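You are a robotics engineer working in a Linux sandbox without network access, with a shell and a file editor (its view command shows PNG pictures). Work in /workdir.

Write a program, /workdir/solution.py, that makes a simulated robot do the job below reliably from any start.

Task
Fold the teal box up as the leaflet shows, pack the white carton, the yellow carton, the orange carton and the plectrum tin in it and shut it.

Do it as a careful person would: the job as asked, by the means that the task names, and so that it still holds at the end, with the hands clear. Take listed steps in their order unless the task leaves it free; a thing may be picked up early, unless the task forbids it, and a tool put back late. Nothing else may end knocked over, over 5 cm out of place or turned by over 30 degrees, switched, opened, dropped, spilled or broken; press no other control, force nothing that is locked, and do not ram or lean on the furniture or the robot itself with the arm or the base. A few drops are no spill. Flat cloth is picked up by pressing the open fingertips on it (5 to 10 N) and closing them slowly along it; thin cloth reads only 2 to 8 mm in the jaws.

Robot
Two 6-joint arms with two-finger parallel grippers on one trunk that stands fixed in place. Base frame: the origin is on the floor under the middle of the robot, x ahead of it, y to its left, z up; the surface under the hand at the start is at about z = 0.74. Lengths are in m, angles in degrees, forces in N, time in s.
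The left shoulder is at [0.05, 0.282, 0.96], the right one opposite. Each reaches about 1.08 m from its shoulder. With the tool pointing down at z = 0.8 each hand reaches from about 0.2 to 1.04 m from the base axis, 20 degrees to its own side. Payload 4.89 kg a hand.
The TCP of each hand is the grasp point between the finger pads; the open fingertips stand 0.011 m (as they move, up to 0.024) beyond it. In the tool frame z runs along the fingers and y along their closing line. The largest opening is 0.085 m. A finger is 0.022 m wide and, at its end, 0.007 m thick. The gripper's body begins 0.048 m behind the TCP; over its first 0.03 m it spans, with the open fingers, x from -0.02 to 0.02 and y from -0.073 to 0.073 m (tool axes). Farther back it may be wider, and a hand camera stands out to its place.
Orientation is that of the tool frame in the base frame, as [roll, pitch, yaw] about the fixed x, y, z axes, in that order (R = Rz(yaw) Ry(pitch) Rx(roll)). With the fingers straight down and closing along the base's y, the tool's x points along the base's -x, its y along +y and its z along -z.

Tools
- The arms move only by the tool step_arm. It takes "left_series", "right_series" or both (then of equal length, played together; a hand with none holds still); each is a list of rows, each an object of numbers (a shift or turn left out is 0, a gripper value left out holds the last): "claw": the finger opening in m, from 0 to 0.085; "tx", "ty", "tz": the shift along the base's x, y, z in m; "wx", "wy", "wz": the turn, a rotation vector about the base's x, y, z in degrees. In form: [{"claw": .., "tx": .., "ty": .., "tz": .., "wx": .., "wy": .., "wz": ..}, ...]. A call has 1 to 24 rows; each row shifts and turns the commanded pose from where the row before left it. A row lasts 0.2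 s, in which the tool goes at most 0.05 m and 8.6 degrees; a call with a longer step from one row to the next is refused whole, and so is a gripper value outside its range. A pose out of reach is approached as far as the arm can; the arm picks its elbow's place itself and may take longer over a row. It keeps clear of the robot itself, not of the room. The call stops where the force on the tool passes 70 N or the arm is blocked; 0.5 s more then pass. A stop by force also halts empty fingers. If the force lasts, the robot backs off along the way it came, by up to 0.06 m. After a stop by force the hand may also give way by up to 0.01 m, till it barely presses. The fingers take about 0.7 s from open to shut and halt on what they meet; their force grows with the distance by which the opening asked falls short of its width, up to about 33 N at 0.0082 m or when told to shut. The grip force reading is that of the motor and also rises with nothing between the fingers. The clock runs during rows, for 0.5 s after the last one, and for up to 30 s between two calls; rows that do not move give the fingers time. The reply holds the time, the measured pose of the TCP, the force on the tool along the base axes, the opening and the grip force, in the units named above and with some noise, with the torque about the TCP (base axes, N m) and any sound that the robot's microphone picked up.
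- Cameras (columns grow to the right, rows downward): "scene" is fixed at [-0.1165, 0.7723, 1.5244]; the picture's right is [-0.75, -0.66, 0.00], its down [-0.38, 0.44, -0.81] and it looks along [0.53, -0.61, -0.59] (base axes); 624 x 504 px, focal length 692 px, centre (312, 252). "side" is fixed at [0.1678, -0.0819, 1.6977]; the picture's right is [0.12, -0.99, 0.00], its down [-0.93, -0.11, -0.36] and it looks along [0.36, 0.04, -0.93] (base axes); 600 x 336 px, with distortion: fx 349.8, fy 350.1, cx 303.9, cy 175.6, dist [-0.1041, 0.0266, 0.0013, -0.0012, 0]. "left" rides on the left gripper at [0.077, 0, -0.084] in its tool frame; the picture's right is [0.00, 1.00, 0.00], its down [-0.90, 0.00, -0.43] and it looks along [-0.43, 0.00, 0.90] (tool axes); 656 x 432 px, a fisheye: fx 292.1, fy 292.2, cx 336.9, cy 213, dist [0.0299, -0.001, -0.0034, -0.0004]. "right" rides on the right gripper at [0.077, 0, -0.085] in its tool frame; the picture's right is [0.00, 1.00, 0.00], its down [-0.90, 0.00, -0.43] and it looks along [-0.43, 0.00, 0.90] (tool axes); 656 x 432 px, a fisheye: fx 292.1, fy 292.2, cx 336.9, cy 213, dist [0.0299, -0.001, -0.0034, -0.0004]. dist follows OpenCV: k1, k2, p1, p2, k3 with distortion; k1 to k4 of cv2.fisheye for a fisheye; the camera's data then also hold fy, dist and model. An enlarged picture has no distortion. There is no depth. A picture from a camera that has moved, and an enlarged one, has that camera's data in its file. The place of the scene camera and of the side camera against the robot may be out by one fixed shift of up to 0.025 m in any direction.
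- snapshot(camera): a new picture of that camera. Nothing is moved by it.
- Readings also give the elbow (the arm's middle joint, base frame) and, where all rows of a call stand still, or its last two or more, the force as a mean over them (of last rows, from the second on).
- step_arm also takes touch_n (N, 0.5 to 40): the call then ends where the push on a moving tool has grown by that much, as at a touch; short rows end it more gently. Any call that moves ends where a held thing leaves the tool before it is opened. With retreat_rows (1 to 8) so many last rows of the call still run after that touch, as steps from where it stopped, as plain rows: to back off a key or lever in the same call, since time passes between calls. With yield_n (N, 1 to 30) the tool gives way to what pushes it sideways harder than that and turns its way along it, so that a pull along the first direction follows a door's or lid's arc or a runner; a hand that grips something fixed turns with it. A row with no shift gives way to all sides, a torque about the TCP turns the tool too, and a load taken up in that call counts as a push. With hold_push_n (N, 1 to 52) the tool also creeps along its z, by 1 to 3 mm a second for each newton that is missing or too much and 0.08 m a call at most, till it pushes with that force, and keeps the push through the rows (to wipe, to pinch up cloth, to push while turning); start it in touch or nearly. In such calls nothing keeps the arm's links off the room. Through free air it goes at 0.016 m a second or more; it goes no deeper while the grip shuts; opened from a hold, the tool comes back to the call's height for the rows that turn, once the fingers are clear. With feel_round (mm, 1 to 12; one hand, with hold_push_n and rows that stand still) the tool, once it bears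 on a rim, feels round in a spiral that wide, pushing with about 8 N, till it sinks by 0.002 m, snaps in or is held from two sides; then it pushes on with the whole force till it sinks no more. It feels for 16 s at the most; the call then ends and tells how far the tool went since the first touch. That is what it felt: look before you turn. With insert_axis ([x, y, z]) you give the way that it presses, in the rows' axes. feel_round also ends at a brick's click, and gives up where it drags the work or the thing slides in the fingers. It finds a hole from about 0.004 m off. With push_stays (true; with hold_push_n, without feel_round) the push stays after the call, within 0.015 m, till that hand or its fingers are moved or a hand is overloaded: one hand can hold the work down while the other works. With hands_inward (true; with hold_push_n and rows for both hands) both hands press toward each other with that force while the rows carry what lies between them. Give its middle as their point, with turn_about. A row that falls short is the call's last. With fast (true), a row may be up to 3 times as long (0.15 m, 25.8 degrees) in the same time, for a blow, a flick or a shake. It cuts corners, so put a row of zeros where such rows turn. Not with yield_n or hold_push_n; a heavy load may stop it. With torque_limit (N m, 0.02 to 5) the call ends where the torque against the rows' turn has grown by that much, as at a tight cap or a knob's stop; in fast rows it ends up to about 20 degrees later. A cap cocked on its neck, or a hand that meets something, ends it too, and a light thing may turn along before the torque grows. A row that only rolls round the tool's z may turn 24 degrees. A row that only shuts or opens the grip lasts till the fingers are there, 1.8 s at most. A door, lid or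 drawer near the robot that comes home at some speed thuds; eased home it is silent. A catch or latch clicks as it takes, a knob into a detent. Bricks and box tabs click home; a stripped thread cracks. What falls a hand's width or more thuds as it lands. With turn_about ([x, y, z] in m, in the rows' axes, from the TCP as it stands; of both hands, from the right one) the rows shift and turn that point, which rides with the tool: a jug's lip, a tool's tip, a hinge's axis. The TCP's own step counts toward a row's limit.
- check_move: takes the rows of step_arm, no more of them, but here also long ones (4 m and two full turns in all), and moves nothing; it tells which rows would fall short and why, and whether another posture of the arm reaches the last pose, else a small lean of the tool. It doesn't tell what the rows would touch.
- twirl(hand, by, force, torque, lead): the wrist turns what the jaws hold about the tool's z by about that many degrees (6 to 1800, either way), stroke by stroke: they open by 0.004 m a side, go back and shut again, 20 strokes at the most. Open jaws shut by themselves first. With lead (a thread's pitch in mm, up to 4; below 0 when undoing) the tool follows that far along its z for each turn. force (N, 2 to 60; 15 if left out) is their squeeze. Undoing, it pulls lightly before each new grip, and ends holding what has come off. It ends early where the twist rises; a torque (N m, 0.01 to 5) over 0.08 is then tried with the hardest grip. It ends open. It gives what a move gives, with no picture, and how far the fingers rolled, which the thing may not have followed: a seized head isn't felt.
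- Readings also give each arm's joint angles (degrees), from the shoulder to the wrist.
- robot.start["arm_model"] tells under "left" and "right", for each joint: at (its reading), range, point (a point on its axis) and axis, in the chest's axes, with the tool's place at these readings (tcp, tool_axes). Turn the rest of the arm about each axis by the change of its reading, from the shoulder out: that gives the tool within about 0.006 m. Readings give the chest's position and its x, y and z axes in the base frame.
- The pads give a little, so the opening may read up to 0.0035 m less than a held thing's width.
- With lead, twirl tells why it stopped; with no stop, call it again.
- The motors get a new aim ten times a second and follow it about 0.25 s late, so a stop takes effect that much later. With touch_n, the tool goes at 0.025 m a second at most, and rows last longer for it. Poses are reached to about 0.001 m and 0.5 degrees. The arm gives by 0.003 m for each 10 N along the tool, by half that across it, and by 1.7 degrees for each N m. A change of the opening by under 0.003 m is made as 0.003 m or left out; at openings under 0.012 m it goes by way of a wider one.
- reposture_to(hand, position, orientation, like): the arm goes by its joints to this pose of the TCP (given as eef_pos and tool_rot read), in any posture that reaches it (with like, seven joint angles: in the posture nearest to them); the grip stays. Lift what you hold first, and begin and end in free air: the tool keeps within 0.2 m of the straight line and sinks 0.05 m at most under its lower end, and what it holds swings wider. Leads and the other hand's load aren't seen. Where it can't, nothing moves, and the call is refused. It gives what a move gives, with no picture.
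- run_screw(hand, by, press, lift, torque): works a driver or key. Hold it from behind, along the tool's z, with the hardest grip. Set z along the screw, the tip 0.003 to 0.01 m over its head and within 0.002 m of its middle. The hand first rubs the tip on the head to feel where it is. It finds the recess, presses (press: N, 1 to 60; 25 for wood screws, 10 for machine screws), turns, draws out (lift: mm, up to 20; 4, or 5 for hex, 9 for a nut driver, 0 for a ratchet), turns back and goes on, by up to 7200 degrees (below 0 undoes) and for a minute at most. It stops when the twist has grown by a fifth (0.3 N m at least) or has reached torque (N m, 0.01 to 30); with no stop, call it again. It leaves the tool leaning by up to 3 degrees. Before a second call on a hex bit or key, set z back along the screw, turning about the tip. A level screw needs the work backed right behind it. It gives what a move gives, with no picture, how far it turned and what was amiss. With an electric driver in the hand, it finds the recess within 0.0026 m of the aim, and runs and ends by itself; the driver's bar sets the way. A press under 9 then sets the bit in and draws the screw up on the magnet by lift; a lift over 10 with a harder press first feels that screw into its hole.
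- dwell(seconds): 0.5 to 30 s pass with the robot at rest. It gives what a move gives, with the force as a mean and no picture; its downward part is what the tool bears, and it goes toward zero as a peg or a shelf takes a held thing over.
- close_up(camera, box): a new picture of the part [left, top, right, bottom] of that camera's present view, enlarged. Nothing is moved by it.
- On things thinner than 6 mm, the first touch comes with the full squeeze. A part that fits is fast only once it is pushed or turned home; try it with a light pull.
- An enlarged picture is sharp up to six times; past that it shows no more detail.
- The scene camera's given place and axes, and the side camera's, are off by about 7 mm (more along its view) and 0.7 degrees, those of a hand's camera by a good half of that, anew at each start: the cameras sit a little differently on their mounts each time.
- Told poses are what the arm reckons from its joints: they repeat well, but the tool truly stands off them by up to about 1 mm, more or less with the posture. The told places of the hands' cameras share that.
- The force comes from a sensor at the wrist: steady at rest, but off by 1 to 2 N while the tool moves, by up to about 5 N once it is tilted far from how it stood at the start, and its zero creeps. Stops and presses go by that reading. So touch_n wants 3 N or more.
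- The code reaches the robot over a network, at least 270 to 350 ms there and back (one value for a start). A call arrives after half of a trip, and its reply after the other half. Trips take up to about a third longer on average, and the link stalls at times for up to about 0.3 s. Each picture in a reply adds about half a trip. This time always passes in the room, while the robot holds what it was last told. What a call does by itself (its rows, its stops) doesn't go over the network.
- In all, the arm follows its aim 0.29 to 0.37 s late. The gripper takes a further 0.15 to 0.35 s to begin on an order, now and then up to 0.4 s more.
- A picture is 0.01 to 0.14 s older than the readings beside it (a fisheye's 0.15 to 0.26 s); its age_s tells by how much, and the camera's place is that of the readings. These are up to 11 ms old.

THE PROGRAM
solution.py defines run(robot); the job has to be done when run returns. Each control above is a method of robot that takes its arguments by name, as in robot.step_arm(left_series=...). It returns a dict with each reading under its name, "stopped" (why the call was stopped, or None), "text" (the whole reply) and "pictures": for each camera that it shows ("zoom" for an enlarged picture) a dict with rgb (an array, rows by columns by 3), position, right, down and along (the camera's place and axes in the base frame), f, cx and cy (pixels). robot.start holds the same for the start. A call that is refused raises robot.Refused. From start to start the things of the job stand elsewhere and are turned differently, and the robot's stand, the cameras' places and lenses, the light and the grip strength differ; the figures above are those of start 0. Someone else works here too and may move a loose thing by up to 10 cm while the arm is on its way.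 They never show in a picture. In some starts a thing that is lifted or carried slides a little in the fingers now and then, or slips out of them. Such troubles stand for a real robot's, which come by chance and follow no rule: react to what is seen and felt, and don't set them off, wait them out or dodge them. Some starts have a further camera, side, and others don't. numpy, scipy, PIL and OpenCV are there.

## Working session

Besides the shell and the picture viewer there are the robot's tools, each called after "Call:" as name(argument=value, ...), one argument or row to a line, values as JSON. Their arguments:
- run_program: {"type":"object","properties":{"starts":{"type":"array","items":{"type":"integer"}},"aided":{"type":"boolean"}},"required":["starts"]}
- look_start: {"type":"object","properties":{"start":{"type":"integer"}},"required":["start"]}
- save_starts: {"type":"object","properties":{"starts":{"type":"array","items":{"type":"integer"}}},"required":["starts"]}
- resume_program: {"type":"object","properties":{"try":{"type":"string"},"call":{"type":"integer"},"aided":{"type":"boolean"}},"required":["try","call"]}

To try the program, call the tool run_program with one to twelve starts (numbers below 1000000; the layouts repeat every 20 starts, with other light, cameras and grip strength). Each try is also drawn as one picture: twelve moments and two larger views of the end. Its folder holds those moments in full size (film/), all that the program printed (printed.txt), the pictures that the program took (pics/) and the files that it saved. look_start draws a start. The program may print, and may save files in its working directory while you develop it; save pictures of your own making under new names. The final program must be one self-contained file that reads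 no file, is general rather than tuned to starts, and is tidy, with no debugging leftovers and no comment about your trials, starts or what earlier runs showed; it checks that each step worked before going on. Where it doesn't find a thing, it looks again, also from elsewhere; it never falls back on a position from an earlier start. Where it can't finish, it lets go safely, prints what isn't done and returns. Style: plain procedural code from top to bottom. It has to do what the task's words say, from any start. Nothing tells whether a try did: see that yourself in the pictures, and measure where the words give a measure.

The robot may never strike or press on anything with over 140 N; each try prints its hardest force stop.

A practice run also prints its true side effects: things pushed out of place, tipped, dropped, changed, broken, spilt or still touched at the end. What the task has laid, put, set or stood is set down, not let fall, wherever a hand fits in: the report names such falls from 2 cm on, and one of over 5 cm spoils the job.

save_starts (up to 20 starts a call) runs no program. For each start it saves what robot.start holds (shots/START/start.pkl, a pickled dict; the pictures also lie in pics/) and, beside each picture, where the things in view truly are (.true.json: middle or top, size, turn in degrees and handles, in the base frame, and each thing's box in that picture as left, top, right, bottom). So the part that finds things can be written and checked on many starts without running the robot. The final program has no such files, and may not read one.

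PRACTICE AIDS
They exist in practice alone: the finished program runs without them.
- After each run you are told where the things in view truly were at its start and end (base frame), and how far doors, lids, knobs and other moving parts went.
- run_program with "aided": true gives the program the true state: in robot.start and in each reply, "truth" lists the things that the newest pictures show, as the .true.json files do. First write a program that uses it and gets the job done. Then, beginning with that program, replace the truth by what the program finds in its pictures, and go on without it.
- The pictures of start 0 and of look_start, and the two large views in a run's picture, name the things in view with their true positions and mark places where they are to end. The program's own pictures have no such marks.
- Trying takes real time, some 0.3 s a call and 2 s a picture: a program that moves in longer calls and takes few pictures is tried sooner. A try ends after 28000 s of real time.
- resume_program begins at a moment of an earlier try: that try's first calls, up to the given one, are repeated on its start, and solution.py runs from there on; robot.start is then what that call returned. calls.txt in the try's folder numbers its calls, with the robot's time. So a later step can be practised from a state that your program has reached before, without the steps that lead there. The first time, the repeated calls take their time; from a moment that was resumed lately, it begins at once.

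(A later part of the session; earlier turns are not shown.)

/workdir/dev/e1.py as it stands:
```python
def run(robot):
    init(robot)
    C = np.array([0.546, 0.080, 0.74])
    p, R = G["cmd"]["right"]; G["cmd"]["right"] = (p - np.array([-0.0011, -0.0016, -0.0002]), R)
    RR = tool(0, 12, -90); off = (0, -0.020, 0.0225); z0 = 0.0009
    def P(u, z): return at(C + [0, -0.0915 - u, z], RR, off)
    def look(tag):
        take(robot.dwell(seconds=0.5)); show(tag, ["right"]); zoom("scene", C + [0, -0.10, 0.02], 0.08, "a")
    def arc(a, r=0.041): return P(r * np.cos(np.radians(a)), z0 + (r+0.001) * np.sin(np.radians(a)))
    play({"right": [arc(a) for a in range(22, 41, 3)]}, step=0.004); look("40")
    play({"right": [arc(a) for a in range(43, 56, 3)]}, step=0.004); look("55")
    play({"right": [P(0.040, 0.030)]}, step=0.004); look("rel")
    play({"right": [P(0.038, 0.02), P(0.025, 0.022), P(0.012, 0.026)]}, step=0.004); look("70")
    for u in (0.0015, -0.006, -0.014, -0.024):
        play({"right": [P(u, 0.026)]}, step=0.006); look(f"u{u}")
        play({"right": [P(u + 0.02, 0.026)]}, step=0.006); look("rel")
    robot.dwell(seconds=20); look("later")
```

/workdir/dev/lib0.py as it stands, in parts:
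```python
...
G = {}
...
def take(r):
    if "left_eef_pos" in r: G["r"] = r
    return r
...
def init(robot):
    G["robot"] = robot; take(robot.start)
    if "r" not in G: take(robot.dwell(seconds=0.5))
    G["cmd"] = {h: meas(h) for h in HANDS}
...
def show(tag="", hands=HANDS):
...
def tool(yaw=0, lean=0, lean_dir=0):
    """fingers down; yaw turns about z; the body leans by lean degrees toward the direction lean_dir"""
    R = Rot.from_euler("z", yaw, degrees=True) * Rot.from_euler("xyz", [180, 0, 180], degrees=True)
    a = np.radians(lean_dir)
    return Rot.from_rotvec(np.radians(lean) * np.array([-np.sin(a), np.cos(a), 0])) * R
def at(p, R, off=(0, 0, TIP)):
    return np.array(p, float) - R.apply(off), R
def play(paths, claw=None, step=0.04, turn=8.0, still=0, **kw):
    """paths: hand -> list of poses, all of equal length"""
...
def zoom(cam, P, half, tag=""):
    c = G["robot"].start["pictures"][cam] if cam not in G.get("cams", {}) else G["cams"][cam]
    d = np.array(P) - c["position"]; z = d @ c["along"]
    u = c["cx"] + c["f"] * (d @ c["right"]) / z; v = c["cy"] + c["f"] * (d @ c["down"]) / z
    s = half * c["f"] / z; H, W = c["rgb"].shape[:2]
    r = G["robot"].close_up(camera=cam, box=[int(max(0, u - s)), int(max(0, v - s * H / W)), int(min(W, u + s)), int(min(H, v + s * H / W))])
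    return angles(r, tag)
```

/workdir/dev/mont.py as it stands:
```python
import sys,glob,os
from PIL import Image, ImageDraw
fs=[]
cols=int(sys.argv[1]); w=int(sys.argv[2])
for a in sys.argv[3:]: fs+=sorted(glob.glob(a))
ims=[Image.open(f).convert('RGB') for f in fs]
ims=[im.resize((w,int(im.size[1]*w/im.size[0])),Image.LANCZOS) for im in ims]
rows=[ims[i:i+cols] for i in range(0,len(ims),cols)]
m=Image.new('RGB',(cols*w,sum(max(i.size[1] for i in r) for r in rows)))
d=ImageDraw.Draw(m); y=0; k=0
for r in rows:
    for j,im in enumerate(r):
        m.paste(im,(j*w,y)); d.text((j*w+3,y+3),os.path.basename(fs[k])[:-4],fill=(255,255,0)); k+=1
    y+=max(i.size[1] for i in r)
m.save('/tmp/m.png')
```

Call:
resume_program(
  try="012_start14",
  call=32,
  aided=true,
)

```text
start 14: the program crashed; ended at 60 s after 2 calls; force stops 0; side effects: po box is still touched; po box right side is still touched; picture: runs/013_start14/film.png
truly, at the start (base frame, m): teal box middle [0.545, 0.079, 0.741], turned -90.0 degrees; white carton middle [0.551, 0.324, 0.75], turned 2.0 degrees; teal box inside top [0.546, 0.079, 0.743], turned -90.0 degrees; yellow carton middle [0.644, 0.361, 0.75], turned -96.0 degrees; orange carton middle [0.617, -0.242, 0.75], turned 21.0 degrees; plectrum tin middle [0.573, -0.141, 0.748], turned -16.0 degrees; teal box left side middle [0.545, 0.194, 0.741], turned to 0.0 degrees (shut 90.0, open 0.0); teal box left back ear middle [0.626, 0.193, 0.741], turned to 0.0 degrees (shut 90.0, open 0.0); teal box left front ear middle [0.461, 0.194, 0.741], turned to -0.0 degrees (shut 90.0, open 0.0); teal box left lid wing middle [0.706, 0.182, 0.741], turned to 0.0 degrees (shut 90.0, open 0.0); teal box right back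 ear middle [0.625, -0.035, 0.741], turned to 0.0 degrees (shut 90.0, open 0.0); teal box right lid wing middle [0.705, -0.025, 0.741], turned to 0.0 degrees (shut 90.0, open 0.0); teal box right side middle [0.544, -0.035, 0.741], turned to 0.0 degrees (shut 90.0, open 0.0); teal box back wall middle [0.626, 0.079, 0.741], turned to -0.0 degrees (shut 90.0, open 0.0); teal box front wall middle [0.463, 0.08, 0.741], turned to -0.0 degrees (shut 90.0, open 0.0); teal box right front ear middle [0.46, -0.034, 0.741], turned to -0.0 degrees (shut 90.0, open 0.0)
truly, at the end (base frame, m): teal box middle [0.546, 0.081, 0.741], turned -90.0 degrees; white carton middle [0.551, 0.324, 0.75], turned 2.0 degrees; teal box inside top [0.548, 0.081, 0.743], turned -90.0 degrees; yellow carton middle [0.644, 0.361, 0.75], turned -96.0 degrees; orange carton middle [0.617, -0.242, 0.75], turned 21.0 degrees; plectrum tin middle [0.573, -0.141, 0.748], turned -16.0 degrees; teal box right side middle [0.546, -0.029, 0.756], turned to 38.8 degrees (shut 90.0, open 0.0); teal box left side middle [0.547, 0.195, 0.742], turned to 0.0 degrees (shut 90.0, open 0.0); teal box right back ear middle [0.627, -0.029, 0.756], turned to 0.0 degrees (shut 90.0, open 0.0); teal box right front ear middle [0.462, -0.028, 0.756], turned to 0.0 degrees (shut 90.0, open 0.0); teal box front wall middle [0.465, 0.081, 0.742], turned to -0.0 degrees (shut 90.0, open 0.0); teal box back wall middle [0.628, 0.08, 0.741], turned to 0.0 degrees (shut 90.0, open 0.0); teal box left back ear middle [0.628, 0.194, 0.742], turned to 0.0 degrees (shut 90.0, open 0.0); teal box left front ear middle [0.463, 0.195, 0.742], turned to -0.0 degrees (shut 90.0, open 0.0); teal box wall top middle [0.439, 0.081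, 0.742], turned to -0.0 degrees (shut 90.0, open 0.0); teal box inner wall middle [0.413, 0.081, 0.742], turned to -0.0 degrees (shut 90.0, open 0.0)
truly, parts that move: teal box left side turns from 90 (shut) to 0 (open) degrees: 0 at the start, 0 to 0 on the way, 0 at the end; teal box left back ear turns from 90 (shut) to 0 (open) degrees: 0 at the start, 0 to 0 on the way, 0 at the end; teal box left front ear turns from 90 (shut) to 0 (open) degrees: -0 at the start, -0 to -0 on the way, -0 at the end; teal box left lid wing turns from 90 (shut) to 0 (open) degrees: 0 at the start, 0 to 0 on the way, 0 at the end; teal box right back ear turns from 90 (shut) to 0 (open) degrees: 0 at the start, 0 to 0 on the way, 0 at the end; teal box right lid wing turns from 90 (shut) to 0 (open) degrees: 0 at the start, 0 to 0 on the way, 0 at the end; teal box right side turns from 90 (shut) to 0 (open) degrees: 0 at the start, 0 to 38.8 on the way, 38.8 at the end; teal box back wall turns from 90 (shut) to 0 (open) degrees: -0 at the start, -0 to -0 on the way, 0 at the end
[40] t=59.9 | r tip [544.5 -24.1 772. ] err [-1.5 -1.1  1.4] F [-1.44, -7.82, 2.89] o 0.0408
Traceback (most recent call last):
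  File "solution.py", line 88, in run
    play({"right": [arc(a) for a in range(22, 41, 3)]}, step=0.004); look("40")
                                                                     ~~~~^^^^^^
  File "solution.py", line 86, in look
    take(robot.dwell(seconds=0.5)); show(tag, ["right"]); zoom("scene", C + [0, -0.10, 0.02], 0.08, "a")
                                                          ~~~~^^^^^^^^^^^^^^^^^^^^^^^^^^^^^^^^^^^^^^^^^^
  File "solution.py", line 73, in zoom
    c = G["robot"].start["pictures"][cam] if cam not in G.get("cams", {}) else G["cams"][cam]
        ~~~~~~~~~~~~~~~~~~~~~~~~~~~~^^^^^
KeyError: 'scene'
```

```bash
cd /workdir; d=$(ls -d runs/* | tail -1); python3 dev/mont.py 5 320 "$d/pics/0*zoom.png"
```

```text
Traceback (most recent call last):
    fh = fp.fileno()
         ^^^^^^^^^
AttributeError: '_idat' object has no attribute 'fileno'

During handling of the above exception, another exception occurred:

Traceback (most recent call last):
  File "/workdir/dev/mont.py", line 15, in <module>
    m.save('/tmp/m.png')
    ~~~~~~^^^^^^^^^^^^^^
ValueError: cannot write empty image
```

View /tmp/m.png

```bash
cd /workdir; python3 - <<'EOF'
s=open('dev/lib0.py').read()
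s=s.replace('''    c = G["robot"].start["pictures"][cam] if cam not in G.get("cams", {}) else G["cams"][cam]
''','''    cams = G.setdefault("cams", dict(G["robot"].start["pictures"]))
    if cam not in cams: cams[cam] = G["robot"].snapshot(camera=cam)["pictures"][cam]
    c = cams[cam]
''')
open('dev/lib0.py','w').write(s)
EOF
cat dev/lib0.py dev/e1.py > solution.py
```

```text
(no output)
```

Call:
resume_program(
  try="012_start14",
  call=32,
  aided=true,
)

```text
start 14: the program ran to its end; ended at 129 s after 40 calls; force stops 0; side effects: po box is still touched; picture: runs/014_start14/film.png
truly, at the start (base frame, m): teal box middle [0.545, 0.079, 0.741], turned -90.0 degrees; white carton middle [0.551, 0.324, 0.75], turned 2.0 degrees; teal box inside top [0.546, 0.079, 0.743], turned -90.0 degrees; yellow carton middle [0.644, 0.361, 0.75], turned -96.0 degrees; orange carton middle [0.617, -0.242, 0.75], turned 21.0 degrees; plectrum tin middle [0.573, -0.141, 0.748], turned -16.0 degrees; teal box left side middle [0.545, 0.194, 0.741], turned to 0.0 degrees (shut 90.0, open 0.0); teal box left back ear middle [0.626, 0.193, 0.741], turned to 0.0 degrees (shut 90.0, open 0.0); teal box left front ear middle [0.461, 0.194, 0.741], turned to -0.0 degrees (shut 90.0, open 0.0); teal box left lid wing middle [0.706, 0.182, 0.741], turned to 0.0 degrees (shut 90.0, open 0.0); teal box right back ear middle [0.625, -0.035, 0.741], turned to 0.0 degrees (shut 90.0, open 0.0); teal box right lid wing middle [0.705, -0.025, 0.741], turned to 0.0 degrees (shut 90.0, open 0.0); teal box right side middle [0.544, -0.035, 0.741], turned to 0.0 degrees (shut 90.0, open 0.0); teal box back wall middle [0.626, 0.079, 0.741], turned to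 -0.0 degrees (shut 90.0, open 0.0); teal box front wall middle [0.463, 0.08, 0.741], turned to -0.0 degrees (shut 90.0, open 0.0); teal box right front ear middle [0.46, -0.034, 0.741], turned to -0.0 degrees (shut 90.0, open 0.0)
truly, at the end (base frame, m): teal box middle [0.547, 0.08, 0.741], turned -90.0 degrees; white carton middle [0.551, 0.324, 0.75], turned 2.0 degrees; teal box inside top [0.549, 0.08, 0.743], turned -90.0 degrees; yellow carton middle [0.644, 0.361, 0.75], turned -96.0 degrees; orange carton middle [0.617, -0.242, 0.75], turned 21.0 degrees; plectrum tin middle [0.573, -0.141, 0.748], turned -16.0 degrees; teal box right side middle [0.547, -0.033, 0.75], turned to 21.6 degrees (shut 90.0, open 0.0); teal box left side middle [0.548, 0.194, 0.742], turned to 0.0 degrees (shut 90.0, open 0.0); teal box front wall middle [0.465, 0.08, 0.742], turned to -0.0 degrees (shut 90.0, open 0.0); teal box back wall middle [0.629, 0.079, 0.741], turned to 0.0 degrees (shut 90.0, open 0.0); teal box right back ear middle [0.628, -0.033, 0.75], turned to 0.0 degrees (shut 90.0, open 0.0); teal box right front ear middle [0.462, -0.032, 0.75], turned to -0.0 degrees (shut 90.0, open 0.0); teal box left back ear middle [0.629, 0.193, 0.742], turned to 0.0 degrees (shut 90.0, open 0.0); teal box left front ear middle [0.463, 0.194, 0.742], turned to -0.0 degrees (shut 90.0, open 0.0); teal box wall top middle [0.44, 0.08, 0.742], turned to -0.0 degrees (shut 90.0, open 0.0); teal box inner wall middle [0.414, 0.081, 0.742], turned to -0.0 degrees (shut 90.0, open 0.0)
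truly, parts that move: teal box left side turns from 90 (shut) to 0 (open) degrees: 0 at the start, 0 to 0 on the way, 0 at the end; teal box left back ear turns from 90 (shut) to 0 (open) degrees: 0 at the start, 0 to 0 on the way, 0 at the end; teal box left front ear turns from 90 (shut) to 0 (open) degrees: -0 at the start, -0 to -0 on the way, -0 at the end; teal box left lid wing turns from 90 (shut) to 0 (open) degrees: 0 at the start, 0 to 0 on the way, 0 at the end; teal box right back ear turns from 90 (shut) to 0 (open) degrees: 0 at the start, 0 to 0 on the way, 0 at the end; teal box right lid wing turns from 90 (shut) to 0 (open) degrees: 0 at the start, 0 to 0 on the way, 0 at the end; teal box right side turns from 90 (shut) to 0 (open) degrees: 0 at the start, 0 to 52.9 on the way, 21.6 at the end; teal box back wall turns from 90 (shut) to 0 (open) degrees: -0 at the start, -0 to -0 on the way, 0 at the end
[40] t=59.9 | r tip [544.5 -24.1 772. ] err [-1.5 -1.1  1.4] F [-1.44, -7.82, 2.89] o 0.0408
<a> ([0.546, 0.081, 0.741], -90.0, 0) {'right side': 38.8}
[55] t=64.7 | r tip [545.1 -15.8 780.3] err [-0.9 -0.8  2.3] F [-0.72, -6.17, 4.17] o 0.0408
<a> ([0.547, 0.081, 0.741], -90.0, 0) {'right side': 52.9}
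[rel] t=68.7 | r tip [544.6 -30.4 772.9] err [-1.4  0.9  0.1] F [0.31, 0.42, 1.16] o 0.04
<a> ([0.547, 0.081, 0.741], -90.0, 0) {'right side': 25.8}
[70] t=74.0 | r tip [544.2  -2.5 769.2] err [-1.8  0.8  0.4] F [0.52, -0.4, 0.75] o 0.04
<a> ([0.547, 0.08, 0.741], -90.0, 0) {'right side': 21.6}
[u0.0015] t=77.5 | r tip [544.4   8.2 769.1] err [-1.6  1.   0.3] F [0.65, -0.47, 0.82] o 0.04
<a> ([0.547, 0.08, 0.741], -90.0, 0) {'right side': 21.6}
[rel] t=81.3 | r tip [544.2 -11.5 769.4] err [-1.8  1.3  0.6] F [0.19, 0.43, 0.87] o 0.04
<a> ([0.547, 0.08, 0.741], -90.0, 0) {'right side': 21.6}
[u-0.006] t=85.4 | r tip [545.2  15.9 769. ] err [-0.8  1.2  0.2] F [0.64, -0.21, 0.68] o 0.04
<a> ([0.547, 0.08, 0.741], -90.0, 0) {'right side': 21.6}
[rel] t=89.4 | r tip [544.6  -4.5 769.6] err [-1.4  0.8  0.8] F [0.4, 0.56, 0.42] o 0.04
<a> ([0.547, 0.08, 0.741], -90.0, 0) {'right side': 21.6}
[u-0.014] t=93.5 | r tip [544.9  23.7 769.6] err [-1.1  1.   0.8] F [0.5, -0.37, 0.71] o 0.04
<a> ([0.547, 0.08, 0.741], -90.0, 0) {'right side': 21.6}
[rel] t=97.3 | r tip [544.3   4.4 769.1] err [-1.7  1.7  0.3] F [0.9, 0.35, 0.83] o 0.04
<a> ([0.547, 0.08, 0.741], -90.0, 0) {'right side': 21.6}
[u-0.024] t=101.3 | r tip [544.9  33.8 769.1] err [-1.1  1.1  0.3] F [0.64, -0.34, 0.48] o 0.04
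<a> ([0.547, 0.08, 0.741], -90.0, 0) {'right side': 21.6}
[rel] t=105.1 | r tip [544.9  13.7 768.9] err [-1.1  1.   0.1] F [0.99, 0.51, 0.71] o 0.04
<a> ([0.547, 0.08, 0.741], -90.0, 0) {'right side': 21.6}
[later] t=127.9 | r tip [544.9  13.7 768.9] err [-1.1  1.   0.1] F [1.0, 0.6, 0.75] o 0.04
<a> ([0.547, 0.08, 0.741], -90.0, 0) {'right side': 21.6}
```

```bash
cd /workdir; d=$(ls -d runs/* | tail -1); python3 dev/mont.py 5 320 "$d/pics/0*zoom.png"
```

```text
(no output)
```

View /tmp/m.png

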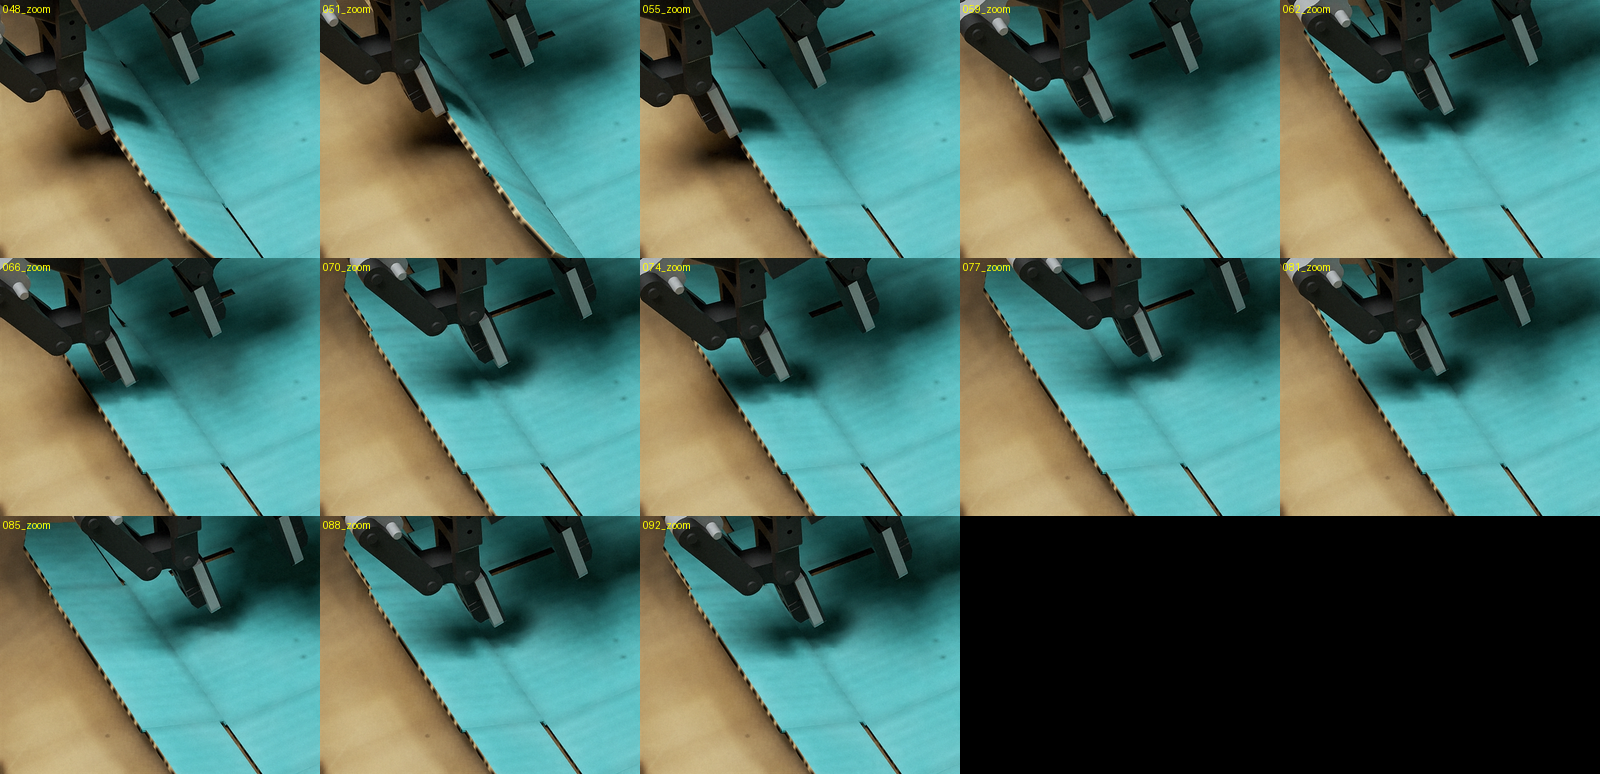

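```bash
cd /workdir; grep -n "" runs/014_start14/calls.txt | sed -n 30,46p | tr '\n' ';'; cat > dev/e1.py <<'EOF'
def run(robot):
    init(robot)
    C = np.array([0.547, 0.0805, 0.74])
    RR = tool(0, 12, -90); off = (0, -0.020, 0.0225); z0 = 0.0009
    def P(u, z): return at(C + [0, -0.0915 - u, z], RR, off)
    def look(tag):
        take(robot.dwell(seconds=0.5)); show(tag, ["right"]); zoom("scene", C + [0, -0.08, 0.02], 0.08, "a")
    play({"right": [P(0.052, 0.030), P(0.05, 0.006), P(0.044, 0.006), P(0.036, 0.016), P(0.026, 0.022), P(0.015, 0.024)]}, step=0.004); look("65")
    for u in (0.0015, -0.008, -0.018, -0.028):
        play({"right": [P(u, 0.024)]}, step=0.006); look(f"u{u}")
        play({"right": [P(u + 0.028, 0.024)]}, step=0.006); look("rel")
    robot.dwell(seconds=20); look("later")
EOF
cat dev/lib0.py dev/e1.py > solution.py
```

```text
30:30 53.3 s step_arm;31:31 53.8 s close_up;32:32 56.1 s step_arm;33:33 58.5 s step_arm;34:34 59.9 s dwell;35:35 60.4 s snapshot;36:36 60.9 s close_up;37:37 63.2 s step_arm;38:38 64.7 s dwell;39:39 65.1 s close_up;40:40 67.3 s step_arm;41:41 68.7 s dwell;42:42 69.2 s close_up;43:43 72.6 s step_arm;44:44 74.0 s dwell;45:45 74.4 s close_up;46:46 76.1 s step_arm;
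```

Call:
resume_program(
  try="014_start14",
  call=41,
  aided=true,
)

```text
start 14: the program ran to its end; ended at 134 s after 31 calls; force stops 0; side effects: po box is still touched; po box right side is still touched; picture: runs/015_start14/film.png
truly, at the start (base frame, m): teal box middle [0.545, 0.079, 0.741], turned -90.0 degrees; white carton middle [0.551, 0.324, 0.75], turned 2.0 degrees; teal box inside top [0.546, 0.079, 0.743], turned -90.0 degrees; yellow carton middle [0.644, 0.361, 0.75], turned -96.0 degrees; orange carton middle [0.617, -0.242, 0.75], turned 21.0 degrees; plectrum tin middle [0.573, -0.141, 0.748], turned -16.0 degrees; teal box left side middle [0.545, 0.194, 0.741], turned to 0.0 degrees (shut 90.0, open 0.0); teal box left back ear middle [0.626, 0.193, 0.741], turned to 0.0 degrees (shut 90.0, open 0.0); teal box left front ear middle [0.461, 0.194, 0.741], turned to -0.0 degrees (shut 90.0, open 0.0); teal box left lid wing middle [0.706, 0.182, 0.741], turned to 0.0 degrees (shut 90.0, open 0.0); teal box right back ear middle [0.625, -0.035, 0.741], turned to 0.0 degrees (shut 90.0, open 0.0); teal box right lid wing middle [0.705, -0.025, 0.741], turned to 0.0 degrees (shut 90.0, open 0.0); teal box right side middle [0.544, -0.035, 0.741], turned to 0.0 degrees (shut 90.0, open 0.0); teal box back wall middle [0.626, 0.079, 0.741], turned to -0.0 degrees (shut 90.0, open 0.0); teal box front wall middle [0.463, 0.08, 0.741], turned to -0.0 degrees (shut 90.0, open 0.0); teal box right front ear middle [0.46, -0.034, 0.741], turned to -0.0 degrees (shut 90.0, open 0.0)
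truly, at the end (base frame, m): teal box middle [0.547, 0.08, 0.741], turned -90.0 degrees; white carton middle [0.551, 0.324, 0.75], turned 2.0 degrees; teal box inside top [0.549, 0.08, 0.743], turned -90.0 degrees; yellow carton middle [0.644, 0.361, 0.75], turned -96.0 degrees; orange carton middle [0.617, -0.242, 0.75], turned 21.0 degrees; plectrum tin middle [0.573, -0.141, 0.748], turned -16.0 degrees; teal box right side middle [0.547, -0.01, 0.764], turned to 92.6 degrees (shut 90.0, open 0.0); teal box left side middle [0.548, 0.194, 0.742], turned to 0.0 degrees (shut 90.0, open 0.0); teal box right back ear middle [0.628, -0.011, 0.764], turned to -1.3 degrees (shut 90.0, open 0.0); teal box right front ear middle [0.463, -0.011, 0.764], turned to -1.2 degrees (shut 90.0, open 0.0); teal box front wall middle [0.465, 0.081, 0.742], turned to -0.0 degrees (shut 90.0, open 0.0); teal box back wall middle [0.629, 0.08, 0.741], turned to 0.0 degrees (shut 90.0, open 0.0); teal box left back ear middle [0.629, 0.194, 0.742], turned to 0.0 degrees (shut 90.0, open 0.0); teal box left front ear middle [0.463, 0.195, 0.742], turned to -0.0 degrees (shut 90.0, open 0.0); teal box wall top middle [0.44, 0.081, 0.742], turned to -0.0 degrees (shut 90.0, open 0.0); teal box inner wall middle [0.414, 0.081, 0.742], turned to -0.0 degrees (shut 90.0, open 0.0)
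truly, parts that move: teal box left side turns from 90 (shut) to 0 (open) degrees: 0 at the start, 0 to 0 on the way, 0 at the end; teal box left back ear turns from 90 (shut) to 0 (open) degrees: 0 at the start, 0 to 0 on the way, 0 at the end; teal box left front ear turns from 90 (shut) to 0 (open) degrees: -0 at the start, -0 to -0 on the way, -0 at the end; teal box left lid wing turns from 90 (shut) to 0 (open) degrees: 0 at the start, 0 to 0 on the way, 0 at the end; teal box right back ear turns from 90 (shut) to 0 (open) degrees: 0 at the start, -7.4 to 0 on the way, -1.3 at the end; teal box right lid wing turns from 90 (shut) to 0 (open) degrees: 0 at the start, 0 to 0 on the way, 0 at the end; teal box right side turns from 90 (shut) to 0 (open) degrees: 0 at the start, 0 to 138 on the way, 92.6 at the end; teal box back wall turns from 90 (shut) to 0 (open) degrees: -0 at the start, -0 to -0 on the way, 0 at the end
[65] t=75.9 | r tip [546.8  -7.  767.5] err [-0.1 -0.9  0.8] F [1.09, -4.09, 1.28] o 0.0404
<a> ([0.547, 0.081, 0.741], -90.0, 0) {'right side': 65.5}
[u0.0015] t=80.2 | r tip [547.3   5.7 766.8] err [ 0.3 -1.6  0.1] F [1.37, -4.88, 2.31] o 0.0404
<a> ([0.547, 0.081, 0.741], -90.0, 0) {'right side': 84.8}
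[rel] t=84.4 | r tip [547.1 -19.8 766.9] err [0.2 0.8 0.2] F [0.42, 0.0, 0.23] o 0.04
<a> ([0.547, 0.08, 0.741], -90.0, 0) {'right side': 48.3}
[u-0.008] t=88.9 | r tip [547.   16.5 766.9] err [ 0.1 -0.3  0.2] F [0.85, -4.54, 0.26] o 0.0404
<a> ([0.547, 0.08, 0.741], -90.0, 0) {'right side': 109.3}
[rel] t=93.0 | r tip [547.  -10.4 767.2] err [0.1 0.7 0.5] F [0.62, -0.21, 0.8] o 0.04
<a> ([0.547, 0.08, 0.741], -90.0, 0) {'right side': 61.2}
[u-0.018] t=97.5 | r tip [547.   26.1 767.4] err [ 0.1 -0.7  0.7] F [0.72, -4.21, 1.26] o 0.0404
<a> ([0.547, 0.08, 0.741], -90.0, 0) {'right side': 127.3}
[rel] t=101.7 | r tip [547.   -0.6 766.9] err [0.1 0.5 0.2] F [0.9, 0.06, 0.68] o 0.04
<a> ([0.547, 0.08, 0.741], -90.0, 0) {'right side': 74.1}
[u-0.028] t=106.2 | r tip [546.9  35.1 767.9] err [-0.1 -1.6  1.2] F [1.61, -6.59, 2.82] o 0.0408
<a> ([0.547, 0.08, 0.741], -90.0, 0) {'right side': 138.0, 'right back ear': -7.4, 'right front ear': -7.4}
[rel] t=110.3 | r tip [546.7   8.8 766.8] err [-0.2 -0.1  0.1] F [0.23, -0.5, 0.33] o 0.04
<a> ([0.547, 0.08, 0.741], -90.0, 0) {'right side': 92.5, 'right back ear': -1.3, 'right front ear': -1.2}
[later] t=133.3 | r tip [546.8   8.7 766.8] err [-0.1 -0.2  0.1] F [0.79, -0.72, 0.28] o 0.04
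<a> ([0.547, 0.08, 0.741], -90.0, 0) {'right side': 92.6, 'right back ear': -1.3, 'right front ear': -1.2}
```

```bash
cd /workdir; d=$(ls -d runs/* | tail -1); python3 dev/mont.py 5 320 "$d/pics/0*zoom.png"
```

```text
(no output)
```

View /tmp/m.png

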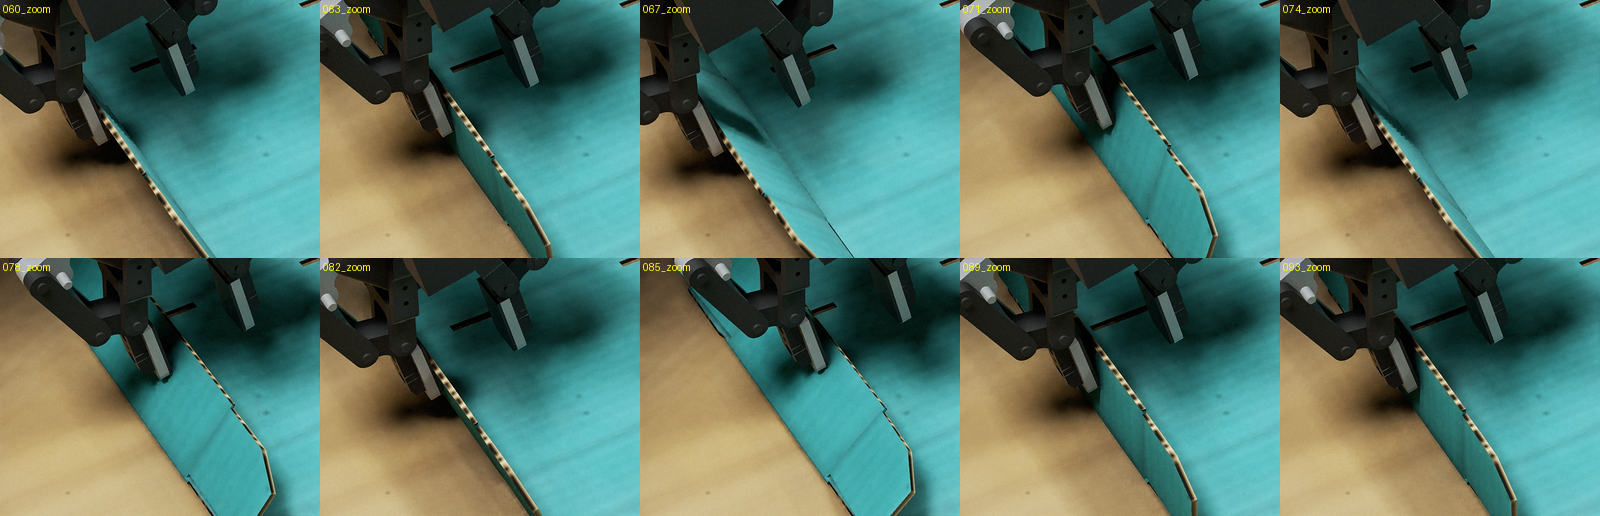

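```bash
cd /workdir; sed -n 56,68p runs/015_start14/calls.txt | tr '\n' ';'; cat > dev/e1.py <<'EOF'
def run(robot):
    init(robot)
    C = np.array([0.547, 0.0805, 0.74])
    RR = tool(0, 12, -90); off = (0, -0.020, 0.0225); z0 = 0.0009
    def P(u, z): return at(C + [0, -0.0915 - u, z], RR, off)
    def look(tag):
        zoom("scene", C + [0, -0.08, 0.02], 0.08, tag)
    def rel_():
        play({"right": [P(0.0, 0.024), P(0.04, 0.024)]}, step=0.006); look("rel")
    rel_()
    play({"right": [P(-0.018, 0.024)]}, step=0.008, still=3); show("127", ["right"]); look("")
    take(robot.dwell(seconds=30)); show("127 later", ["right"])
    rel_()
    for i in range(4):
        play({"right": [P(-0.018, 0.024), P(0.01, 0.024)]}, step=0.012)
    rel_()
    for u, z in ((-0.028, 0.024), (-0.032, 0.018), (-0.035, 0.012)):
        play({"right": [P(-0.018, 0.024), P(u, z)]}, step=0.006, still=3); show("fold", ["right"]); look("")
        play({"right": [P(-0.018, 0.024)]}, step=0.006)
        rel_()
    robot.dwell(seconds=30); look("later")
EOF
cat dev/lib0.py dev/e1.py > solution.py
```

```text
56 93.0 s dwell;57 93.5 s close_up;58 96.1 s step_arm;59 97.5 s dwell;60 98.0 s close_up;61 100.2 s step_arm;62 101.7 s dwell;63 102.1 s close_up;64 104.8 s step_arm;65 106.2 s dwell;66 106.5 s close_up;67 108.8 s step_arm;68 110.3 s dwell;
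```

Call:
resume_program(
  try="015_start14",
  call=59,
  aided=true,
)

```text
start 14: the program ran to its end; ended at 217 s after 31 calls; force stops 0; side effects: po box is still touched; picture: runs/016_start14/film.png
truly, at the start (base frame, m): teal box middle [0.545, 0.079, 0.741], turned -90.0 degrees; white carton middle [0.551, 0.324, 0.75], turned 2.0 degrees; teal box inside top [0.546, 0.079, 0.743], turned -90.0 degrees; yellow carton middle [0.644, 0.361, 0.75], turned -96.0 degrees; orange carton middle [0.617, -0.242, 0.75], turned 21.0 degrees; plectrum tin middle [0.573, -0.141, 0.748], turned -16.0 degrees; teal box left side middle [0.545, 0.194, 0.741], turned to 0.0 degrees (shut 90.0, open 0.0); teal box left back ear middle [0.626, 0.193, 0.741], turned to 0.0 degrees (shut 90.0, open 0.0); teal box left front ear middle [0.461, 0.194, 0.741], turned to -0.0 degrees (shut 90.0, open 0.0); teal box left lid wing middle [0.706, 0.182, 0.741], turned to 0.0 degrees (shut 90.0, open 0.0); teal box right back ear middle [0.625, -0.035, 0.741], turned to 0.0 degrees (shut 90.0, open 0.0); teal box right lid wing middle [0.705, -0.025, 0.741], turned to 0.0 degrees (shut 90.0, open 0.0); teal box right side middle [0.544, -0.035, 0.741], turned to 0.0 degrees (shut 90.0, open 0.0); teal box back wall middle [0.626, 0.079, 0.741], turned to -0.0 degrees (shut 90.0, open 0.0); teal box front wall middle [0.463, 0.08, 0.741], turned to -0.0 degrees (shut 90.0, open 0.0); teal box right front ear middle [0.46, -0.034, 0.741], turned to -0.0 degrees (shut 90.0, open 0.0)
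truly, at the end (base frame, m): teal box middle [0.547, 0.08, 0.741], turned -90.0 degrees; white carton middle [0.551, 0.324, 0.75], turned 2.0 degrees; teal box inside top [0.549, 0.08, 0.743], turned -90.0 degrees; yellow carton middle [0.644, 0.361, 0.75], turned -96.0 degrees; orange carton middle [0.617, -0.242, 0.75], turned 21.0 degrees; plectrum tin middle [0.573, -0.141, 0.748], turned -16.0 degrees; teal box right side middle [0.547, -0.013, 0.764], turned to 85.9 degrees (shut 90.0, open 0.0); teal box left side middle [0.548, 0.195, 0.742], turned to 0.0 degrees (shut 90.0, open 0.0); teal box right back ear middle [0.623, -0.028, 0.763], turned to -35.8 degrees (shut 90.0, open 0.0); teal box right front ear middle [0.468, -0.029, 0.763], turned to -35.7 degrees (shut 90.0, open 0.0); teal box front wall middle [0.466, 0.081, 0.742], turned to -0.0 degrees (shut 90.0, open 0.0); teal box back wall middle [0.629, 0.08, 0.742], turned to 0.0 degrees (shut 90.0, open 0.0); teal box left back ear middle [0.629, 0.194, 0.742], turned to 0.0 degrees (shut 90.0, open 0.0); teal box left front ear middle [0.464, 0.195, 0.742], turned to -0.0 degrees (shut 90.0, open 0.0); teal box wall top middle [0.44, 0.081, 0.742], turned to -0.0 degrees (shut 90.0, open 0.0); teal box inner wall middle [0.414, 0.081, 0.742], turned to -0.0 degrees (shut 90.0, open 0.0)
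truly, parts that move: teal box left side turns from 90 (shut) to 0 (open) degrees: 0 at the start, 0 to 0 on the way, 0 at the end; teal box left back ear turns from 90 (shut) to 0 (open) degrees: 0 at the start, 0 to 0 on the way, 0 at the end; teal box left front ear turns from 90 (shut) to 0 (open) degrees: -0 at the start, -0 to -0 on the way, -0 at the end; teal box left lid wing turns from 90 (shut) to 0 (open) degrees: 0 at the start, 0 to 0 on the way, 0 at the end; teal box right back ear turns from 90 (shut) to 0 (open) degrees: 0 at the start, -71.6 to 0 on the way, -35.8 at the end; teal box right lid wing turns from 90 (shut) to 0 (open) degrees: 0 at the start, 0 to 0 on the way, 0 at the end; teal box right side turns from 90 (shut) to 0 (open) degrees: 0 at the start, 0 to 158.8 on the way, 85.9 at the end; teal box back wall turns from 90 (shut) to 0 (open) degrees: -0 at the start, -0 to 0.1 on the way, 0 at the end
<rel> ([0.547, 0.08, 0.741], -90.0, 0) {'right side': 69.6}
[127] t=105.1 | r tip [547.6  27.9 766. ] err [ 0.5  1.  -0.7] F [0.88, -3.84, 1.5] o 0.0404
<> ([0.547, 0.08, 0.741], -90.0, 0) {'right side': 131.8}
[127 later] t=136.5 | r tip [547.6  28.1 766. ] err [ 0.5  1.1 -0.7] F [1.07, -3.42, 1.6] o 0.0404
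<rel> ([0.547, 0.08, 0.741], -90.0, 0) {'right side': 78.5}
<rel> ([0.547, 0.08, 0.741], -90.0, 0) {'right side': 78.5}
[fold] t=157.4 | r tip [547.5  36.4 767.1] err [ 0.5 -0.4  0.4] F [0.21, -9.47, 4.35] o 0.0408
<> ([0.547, 0.08, 0.741], -90.0, 0) {'right side': 140.4, 'right back ear': -12.3, 'right front ear': -12.3}
<rel> ([0.547, 0.08, 0.741], -90.0, 0) {'right side': 81.5, 'right back ear': -1.3, 'right front ear': -1.3}
[fold] t=167.7 | r tip [548.   38.6 763.4] err [ 0.9 -2.   2.7] F [0.0, -17.64, 9.04] o 0.0415
<> ([0.547, 0.08, 0.741], -90.0, 0) {'right side': 147.1, 'right back ear': -28.7, 'right front ear': -28.7}
<rel> ([0.547, 0.08, 0.741], -90.0, 0) {'right side': 85.0, 'right back ear': -11.5, 'right front ear': -11.5}
[fold] t=178.8 | r tip [548.2  43.1 757.4] err [ 1.1 -0.5  2.7] F [-0.51, -16.78, 12.5] o 0.0413
<> ([0.547, 0.081, 0.741], -90.0, 0) {'right side': 158.8, 'right back ear': -71.6, 'right front ear': -71.6}
<rel> ([0.547, 0.081, 0.741], -90.0, 0) {'right side': 85.9, 'right back ear': -35.8, 'right front ear': -35.7}
<later> ([0.547, 0.08, 0.741], -90.0, 0) {'right side': 85.9, 'right back ear': -35.8, 'right front ear': -35.7}
```

```bash
cd /workdir; cat > dev/core.py <<'EOF'
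import numpy as np
import cv2
from scipy.spatial.transform import Rotation as Rot

HANDS = ("left", "right")
S = {}


class Trouble(Exception):
    pass


def cosd(a):
    return np.cos(np.radians(a))


def sind(a):
    return np.sin(np.radians(a))


def heading(a):
    return np.array([cosd(a), sind(a), 0.0])


UP = np.array([0.0, 0.0, 1.0])


def other(hand):
    return "left" if hand == "right" else "right"


def side_of(hand):
    return 1 if hand == "right" else -1


def measured(hand):
    r = S["reply"]
    return 1000 * np.array(r[hand + "_eef_pos"]), Rot.from_euler("xyz", r[hand + "_tool_rot"], degrees=True)


def force(hand):
    r = S["reply"]
    return np.array(r.get(hand + "_mean force", r[hand + "_ft_force"]), float)


def reach(opening):
    return np.sqrt(57.15 ** 2 - (opening / 2 - 5.2) ** 2) - 32.9


def world(p):
    return S["origin"] + Rot.from_euler("z", S["yaw"], degrees=True).apply(p)


def attitude(camera, lean=0.0, toward=0.0):
    x = heading(camera)
    upright = Rot.from_matrix(np.column_stack([x, np.cross(-UP, x), -UP]))
    return Rot.from_rotvec(lean * heading(toward + 90), degrees=True) * upright


def tip(p, att, opening=0.0, finger=0):
    """Waypoint with the inner corner of a fingertip (finger = +-1), or their middle (0), at p in the box frame."""
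    R = Rot.from_euler("z", S["yaw"], degrees=True) * att
    return world(p) - R.apply([0, finger * opening / 2, reach(opening)]), R, opening


def move(paths, step=40.0, turn=8.0, still=0, **options):
    at = {h: S["aim"][h] for h in paths}
    rows = {h: [] for h in paths}
    for i in range(len(next(iter(paths.values())))):
        n = 1
        for h in paths:
            p, R = paths[h][i][:2]
            pace = paths[h][i][3] if len(paths[h][i]) > 3 else step
            n = max(n, np.linalg.norm(p - at[h][0]) / pace, np.degrees((R * at[h][1].inv()).magnitude()) / turn)
        n = int(np.ceil(n - 1e-6))
        for h in paths:
            p, R, opening = paths[h][i][:3]
            row = np.r_[(p - at[h][0]) / 1000, (R * at[h][1].inv()).as_rotvec(degrees=True)] / n
            new = [dict(zip(("tx", "ty", "tz", "wx", "wy", "wz"), row.tolist())) for _ in range(n)]
            if opening != at[h][2]:
                new[0]["claw"] = float(opening) / 1000
            rows[h] += new
            at[h] = (p, R, opening)
    for h in paths:
        rows[h] += [{} for _ in range(still)]
    for i in range(0, len(next(iter(rows.values()))), 24):
        S["reply"] = S["robot"].step_arm(**{h + "_series": rows[h][i:i + 24] for h in rows}, **options)
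        if S["reply"]["stopped"]:
            for h in paths:
                S["aim"][h] = measured(h) + (at[h][2],)
            log_call(paths, options)
            return S["reply"]["stopped"]
    S["aim"].update(at)
    log_call(paths, options)
    return None


def go(hand, *points, **options):
    return move({hand: list(points)}, **options)


def paced(step, points):
    return [p + (step,) for p in points]


def shifted(hand, d):
    p, R, opening = S["aim"][hand]
    return p + np.array(d, float), R, opening


def hold(hand, x, y, camera=None, lean=15, toward=None, push=28):
    out = 90 - 90 * side_of(hand)
    att = attitude(out if camera is None else camera, lean, out if toward is None else toward)
    z = 3 + 11 * sind(lean)
    go(hand, rise(hand, 75), tip([x, y, 75], att), tip([x, y, z + 12], att), *paced(5, [tip([x, y, z + 1], att)]))
    go(hand, S["aim"][hand], still=4, hold_push_n=push, push_stays=True, insert_axis=[0, 0, -1])
    S["aim"][hand] = measured(hand) + (0.0,)


def rise(hand, height):
    p, R, opening = S["aim"][hand]
    low = (p + R.apply([0, 0, reach(opening)]))[2] - S["origin"][2]
    return shifted(hand, [0, 0, max(0.0, height - low)])
EOF
cat > dev/fold.py <<'EOF'


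def panel_frame(hand, hinge, out, camera, lean, opening):
    att = attitude(camera, lean, out)
    finger = 1 if att.apply([0, 1, 0]) @ heading(out) > 0 else -1
    return lambda u, z: tip(np.array([*hinge, 0.0]) + u * heading(out) + z * UP, att, opening, finger)


def prise(hand, hinge, out, camera, length, angle):
    """Catches the free edge of a flat panel with one pad and swings it up; it stays ajar."""
    at = panel_frame(hand, hinge, out, camera, 9, 36)
    go(hand, rise(hand, 75), at(length + 9, 75), at(length + 9, 5))
    go(hand, at(length + 9, -3), step=2, touch_n=4)
    z0 = S["aim"][hand][0][2] - at(length + 9, 0)[0][2]
    r = length - 4
    go(hand, at(length + 2, z0), at(r, z0), step=2.5, still=2)
    note(f"z0 {z0:.1f}")
    arc = [at(r * cosd(a), z0 + (r + 1.5) * sind(a)) for a in np.arange(0, angle + 0.1, 3)[1:]]
    go(hand, *arc, step=5)
    peek("prised")
    go(hand, at(length + 9, (r + 1.5) * sind(angle)), step=10)
    return at


def bend(hand, at, length, angle, seconds):
    """Gets under a panel that stands ajar and bends it over to that angle."""
    path = [at(length + 8, 4), at(length - 1, 4), at(0.82 * length, 0.3 * length), at(0.6 * length, 0.5 * length), at(0.3 * length, 0.58 * length)]
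    r = 0.68 * length
    path += [at(r * cosd(a) + 1.5 * sind(a), 1.5 + r * sind(a) - 1.5 * cosd(a)) for a in np.linspace(90, angle, 7)]
    go(hand, *path, step=7)
    S["robot"].dwell(seconds=seconds)
    peek("bent")
    go(hand, at(-0.3 * length, 0.8 * length), at(0.3 * length, 0.9 * length), at(0.8 * length, length + 10), at(0.8 * length, 75), step=12)
    peek("let go")


def fold_side(hand):
    s = side_of(hand)
    at = prise(hand, (s * 91.5, 0), 90 - 90 * s, -90, 45, 45)
    bend(hand, at, 45, 136, 3)


def fold_ear(hand, end, gap):
    """Sweeps an ear round (end -1: front, +1: back) and squeezes it against its side."""
    s = side_of(hand)
    out = 90 - 90 * s
    lean = 8
    att = attitude(-90, lean, out)
    inner = s
    def at(u, v, opening=70, h=16):
        p = np.array([s * (91.5 + u * cosd(lean) + h * sind(lean)), end * (56 + v), 1.5 + h * cosd(lean) - u * sind(lean)])
        return tip(p, att, opening, inner)
    go(hand, rise(hand, 75), at(30, 40, h=75), at(30, 40))
    path = [at(14, 40), at(0, 40), at(-14, 34), at(-24, 22), at(-28, 8), at(-30, -8), at(-30, -24), at(-28, -36)]
    go(hand, *path, step=8)
    peek("ear round")
    path = [at(-28 + (70 - o) * (28 - gap + 2) / (70 - gap), -36, o) for o in np.linspace(70, gap, 6)[1:]]
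    go(hand, *path, step=8, still=3)
    peek("ear squeezed")
    go(hand, at(-30, -36, 70), at(-30, -36, 70, 75), step=15)
    peek("ear let go")
EOF
cat > dev/dbg.py <<'EOF'


import json
np.set_printoptions(precision=1, suppress=True, linewidth=200)
LOG = open("log.txt", "w")
def note(s):
    LOG.write(s + "\n"); LOG.flush()
def local(p):
    return Rot.from_euler("z", -S["yaw"], degrees=True).apply(p - S["origin"])
def log_call(paths, options):
    r = S["reply"]; s = f"t={r['t']}"
    for h in paths:
        p, R = measured(h); o = 1000 * r[h + "_opening"]
        s += f" {h[0]} tip {local(p + R.apply([0, 0, reach(min(o,85))]))} err {local(p) - local(S['aim'][h][0])} F {local(force(h) + S['origin'])} o {o:.1f}"
    if r["stopped"]: s += " STOP " + r["stopped"][:110]
    extra = [l for l in r["text"].split("\n") if not l.startswith(("left", "right", "chest", "t:", "stopped"))]
    note(s + " " + " ".join(extra)[:200])
    with open("aims.txt", "a") as f:
        f.write(json.dumps([r["t"], S["origin"].tolist(), S["yaw"], {h: [S["aim"][h][0].tolist(), S["aim"][h][1].as_quat().tolist(), S["aim"][h][2]] for h in HANDS}]) + "\n")
def peek(tag, cam=None, P=None, half=None):
    cam = cam or S.get("peekcam", "scene")
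    if cam == "none": return
    cams = S.setdefault("cams", {k: v for k, v in S["robot"].start["pictures"].items() if k in ("scene", "side")})
    if cam not in cams: cams[cam] = S["robot"].snapshot(camera=cam)["pictures"][cam]
    c = cams[cam]
    d = world(S.get("peekat", [0, 0, 30]) if P is None else P) / 1000 - c["position"]; z = d @ c["along"]
    u = c["cx"] + c["f"] * (d @ c["right"]) / z; v = c["cy"] + c["f"] * (d @ c["down"]) / z
    s = (half or S.get("peekhalf", 0.17)) * c["f"] / z; H, W = c["rgb"].shape[:2]
    r = S["robot"].close_up(camera=cam, box=[int(max(0, u - s)), int(max(0, v - s * H / W)), int(min(W, u + s)), int(min(H, v + s * H / W))])
    T = {t["name"]: t for t in r.get("truth", [])}
    b = T.get("teal box")
    ab = lambda n: "".join(w[0].upper() for w in n.split()[2:]) if n != "teal box lid" else "LID"
    note(f"  <{tag}> {(b['centre'], b['yaw'], b['tilt']) if b else None} " + " ".join(f"{ab(n)}={t['now']}" for n, t in T.items() if abs(t.get('now', 0)) > 0.3))
    return T
def begin(robot, origin, yaw):
    S["robot"] = robot; S["reply"] = robot.start
    if "left_eef_pos" not in robot.start: S["reply"] = robot.dwell(seconds=0.5)
    S["origin"] = np.array(origin, float); S["yaw"] = yaw
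    S["aim"] = {h: measured(h) + (round(1000 * S["reply"][h + "_opening"]),) for h in HANDS}
EOF
cat > dev/e1.py <<'EOF'
def run(robot):
    begin(robot, [545, 79.3, 740], -90.3)
    move({"left": [tip([-60, 10, 120], attitude(180, 15, 180))], "right": [tip([150, 0, 120], attitude(-90, 9, 0), 36)]})
    hold("left", -40, 10)
    fold_side("right")
    go("left", rise("left", 75), tip([-150, 0, 80], attitude(-90, 9, 180), 36))
    hold("right", 40, 10)
    fold_side("left")
    fold_ear("left", -1, 14)
    go("right", rise("right", 75), tip([130, -80, 80], attitude(-90, 9, 0), 70))
    hold("left", -40, 20)
    fold_ear("right", -1, 14)
EOF
cat > dev/mk.sh <<'EOF'
cd /workdir; cat dev/core.py dev/fold.py dev/dbg.py dev/${1:-e1}.py > solution.py; python3 -m pyflakes solution.py 2>/dev/null; python3 -c "import ast;ast.parse(open('solution.py').read())"
EOF
cat > dev/last.sh <<'EOF'
cd /workdir; d=$(ls -d runs/* | tail -1); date; cut -c1-220 $d/log.txt; python3 dev/mont.py ${1:-5} ${2:-320} "$d/pics/*zoom.png"
EOF
sh dev/mk.sh
```

```text
(no output)
```

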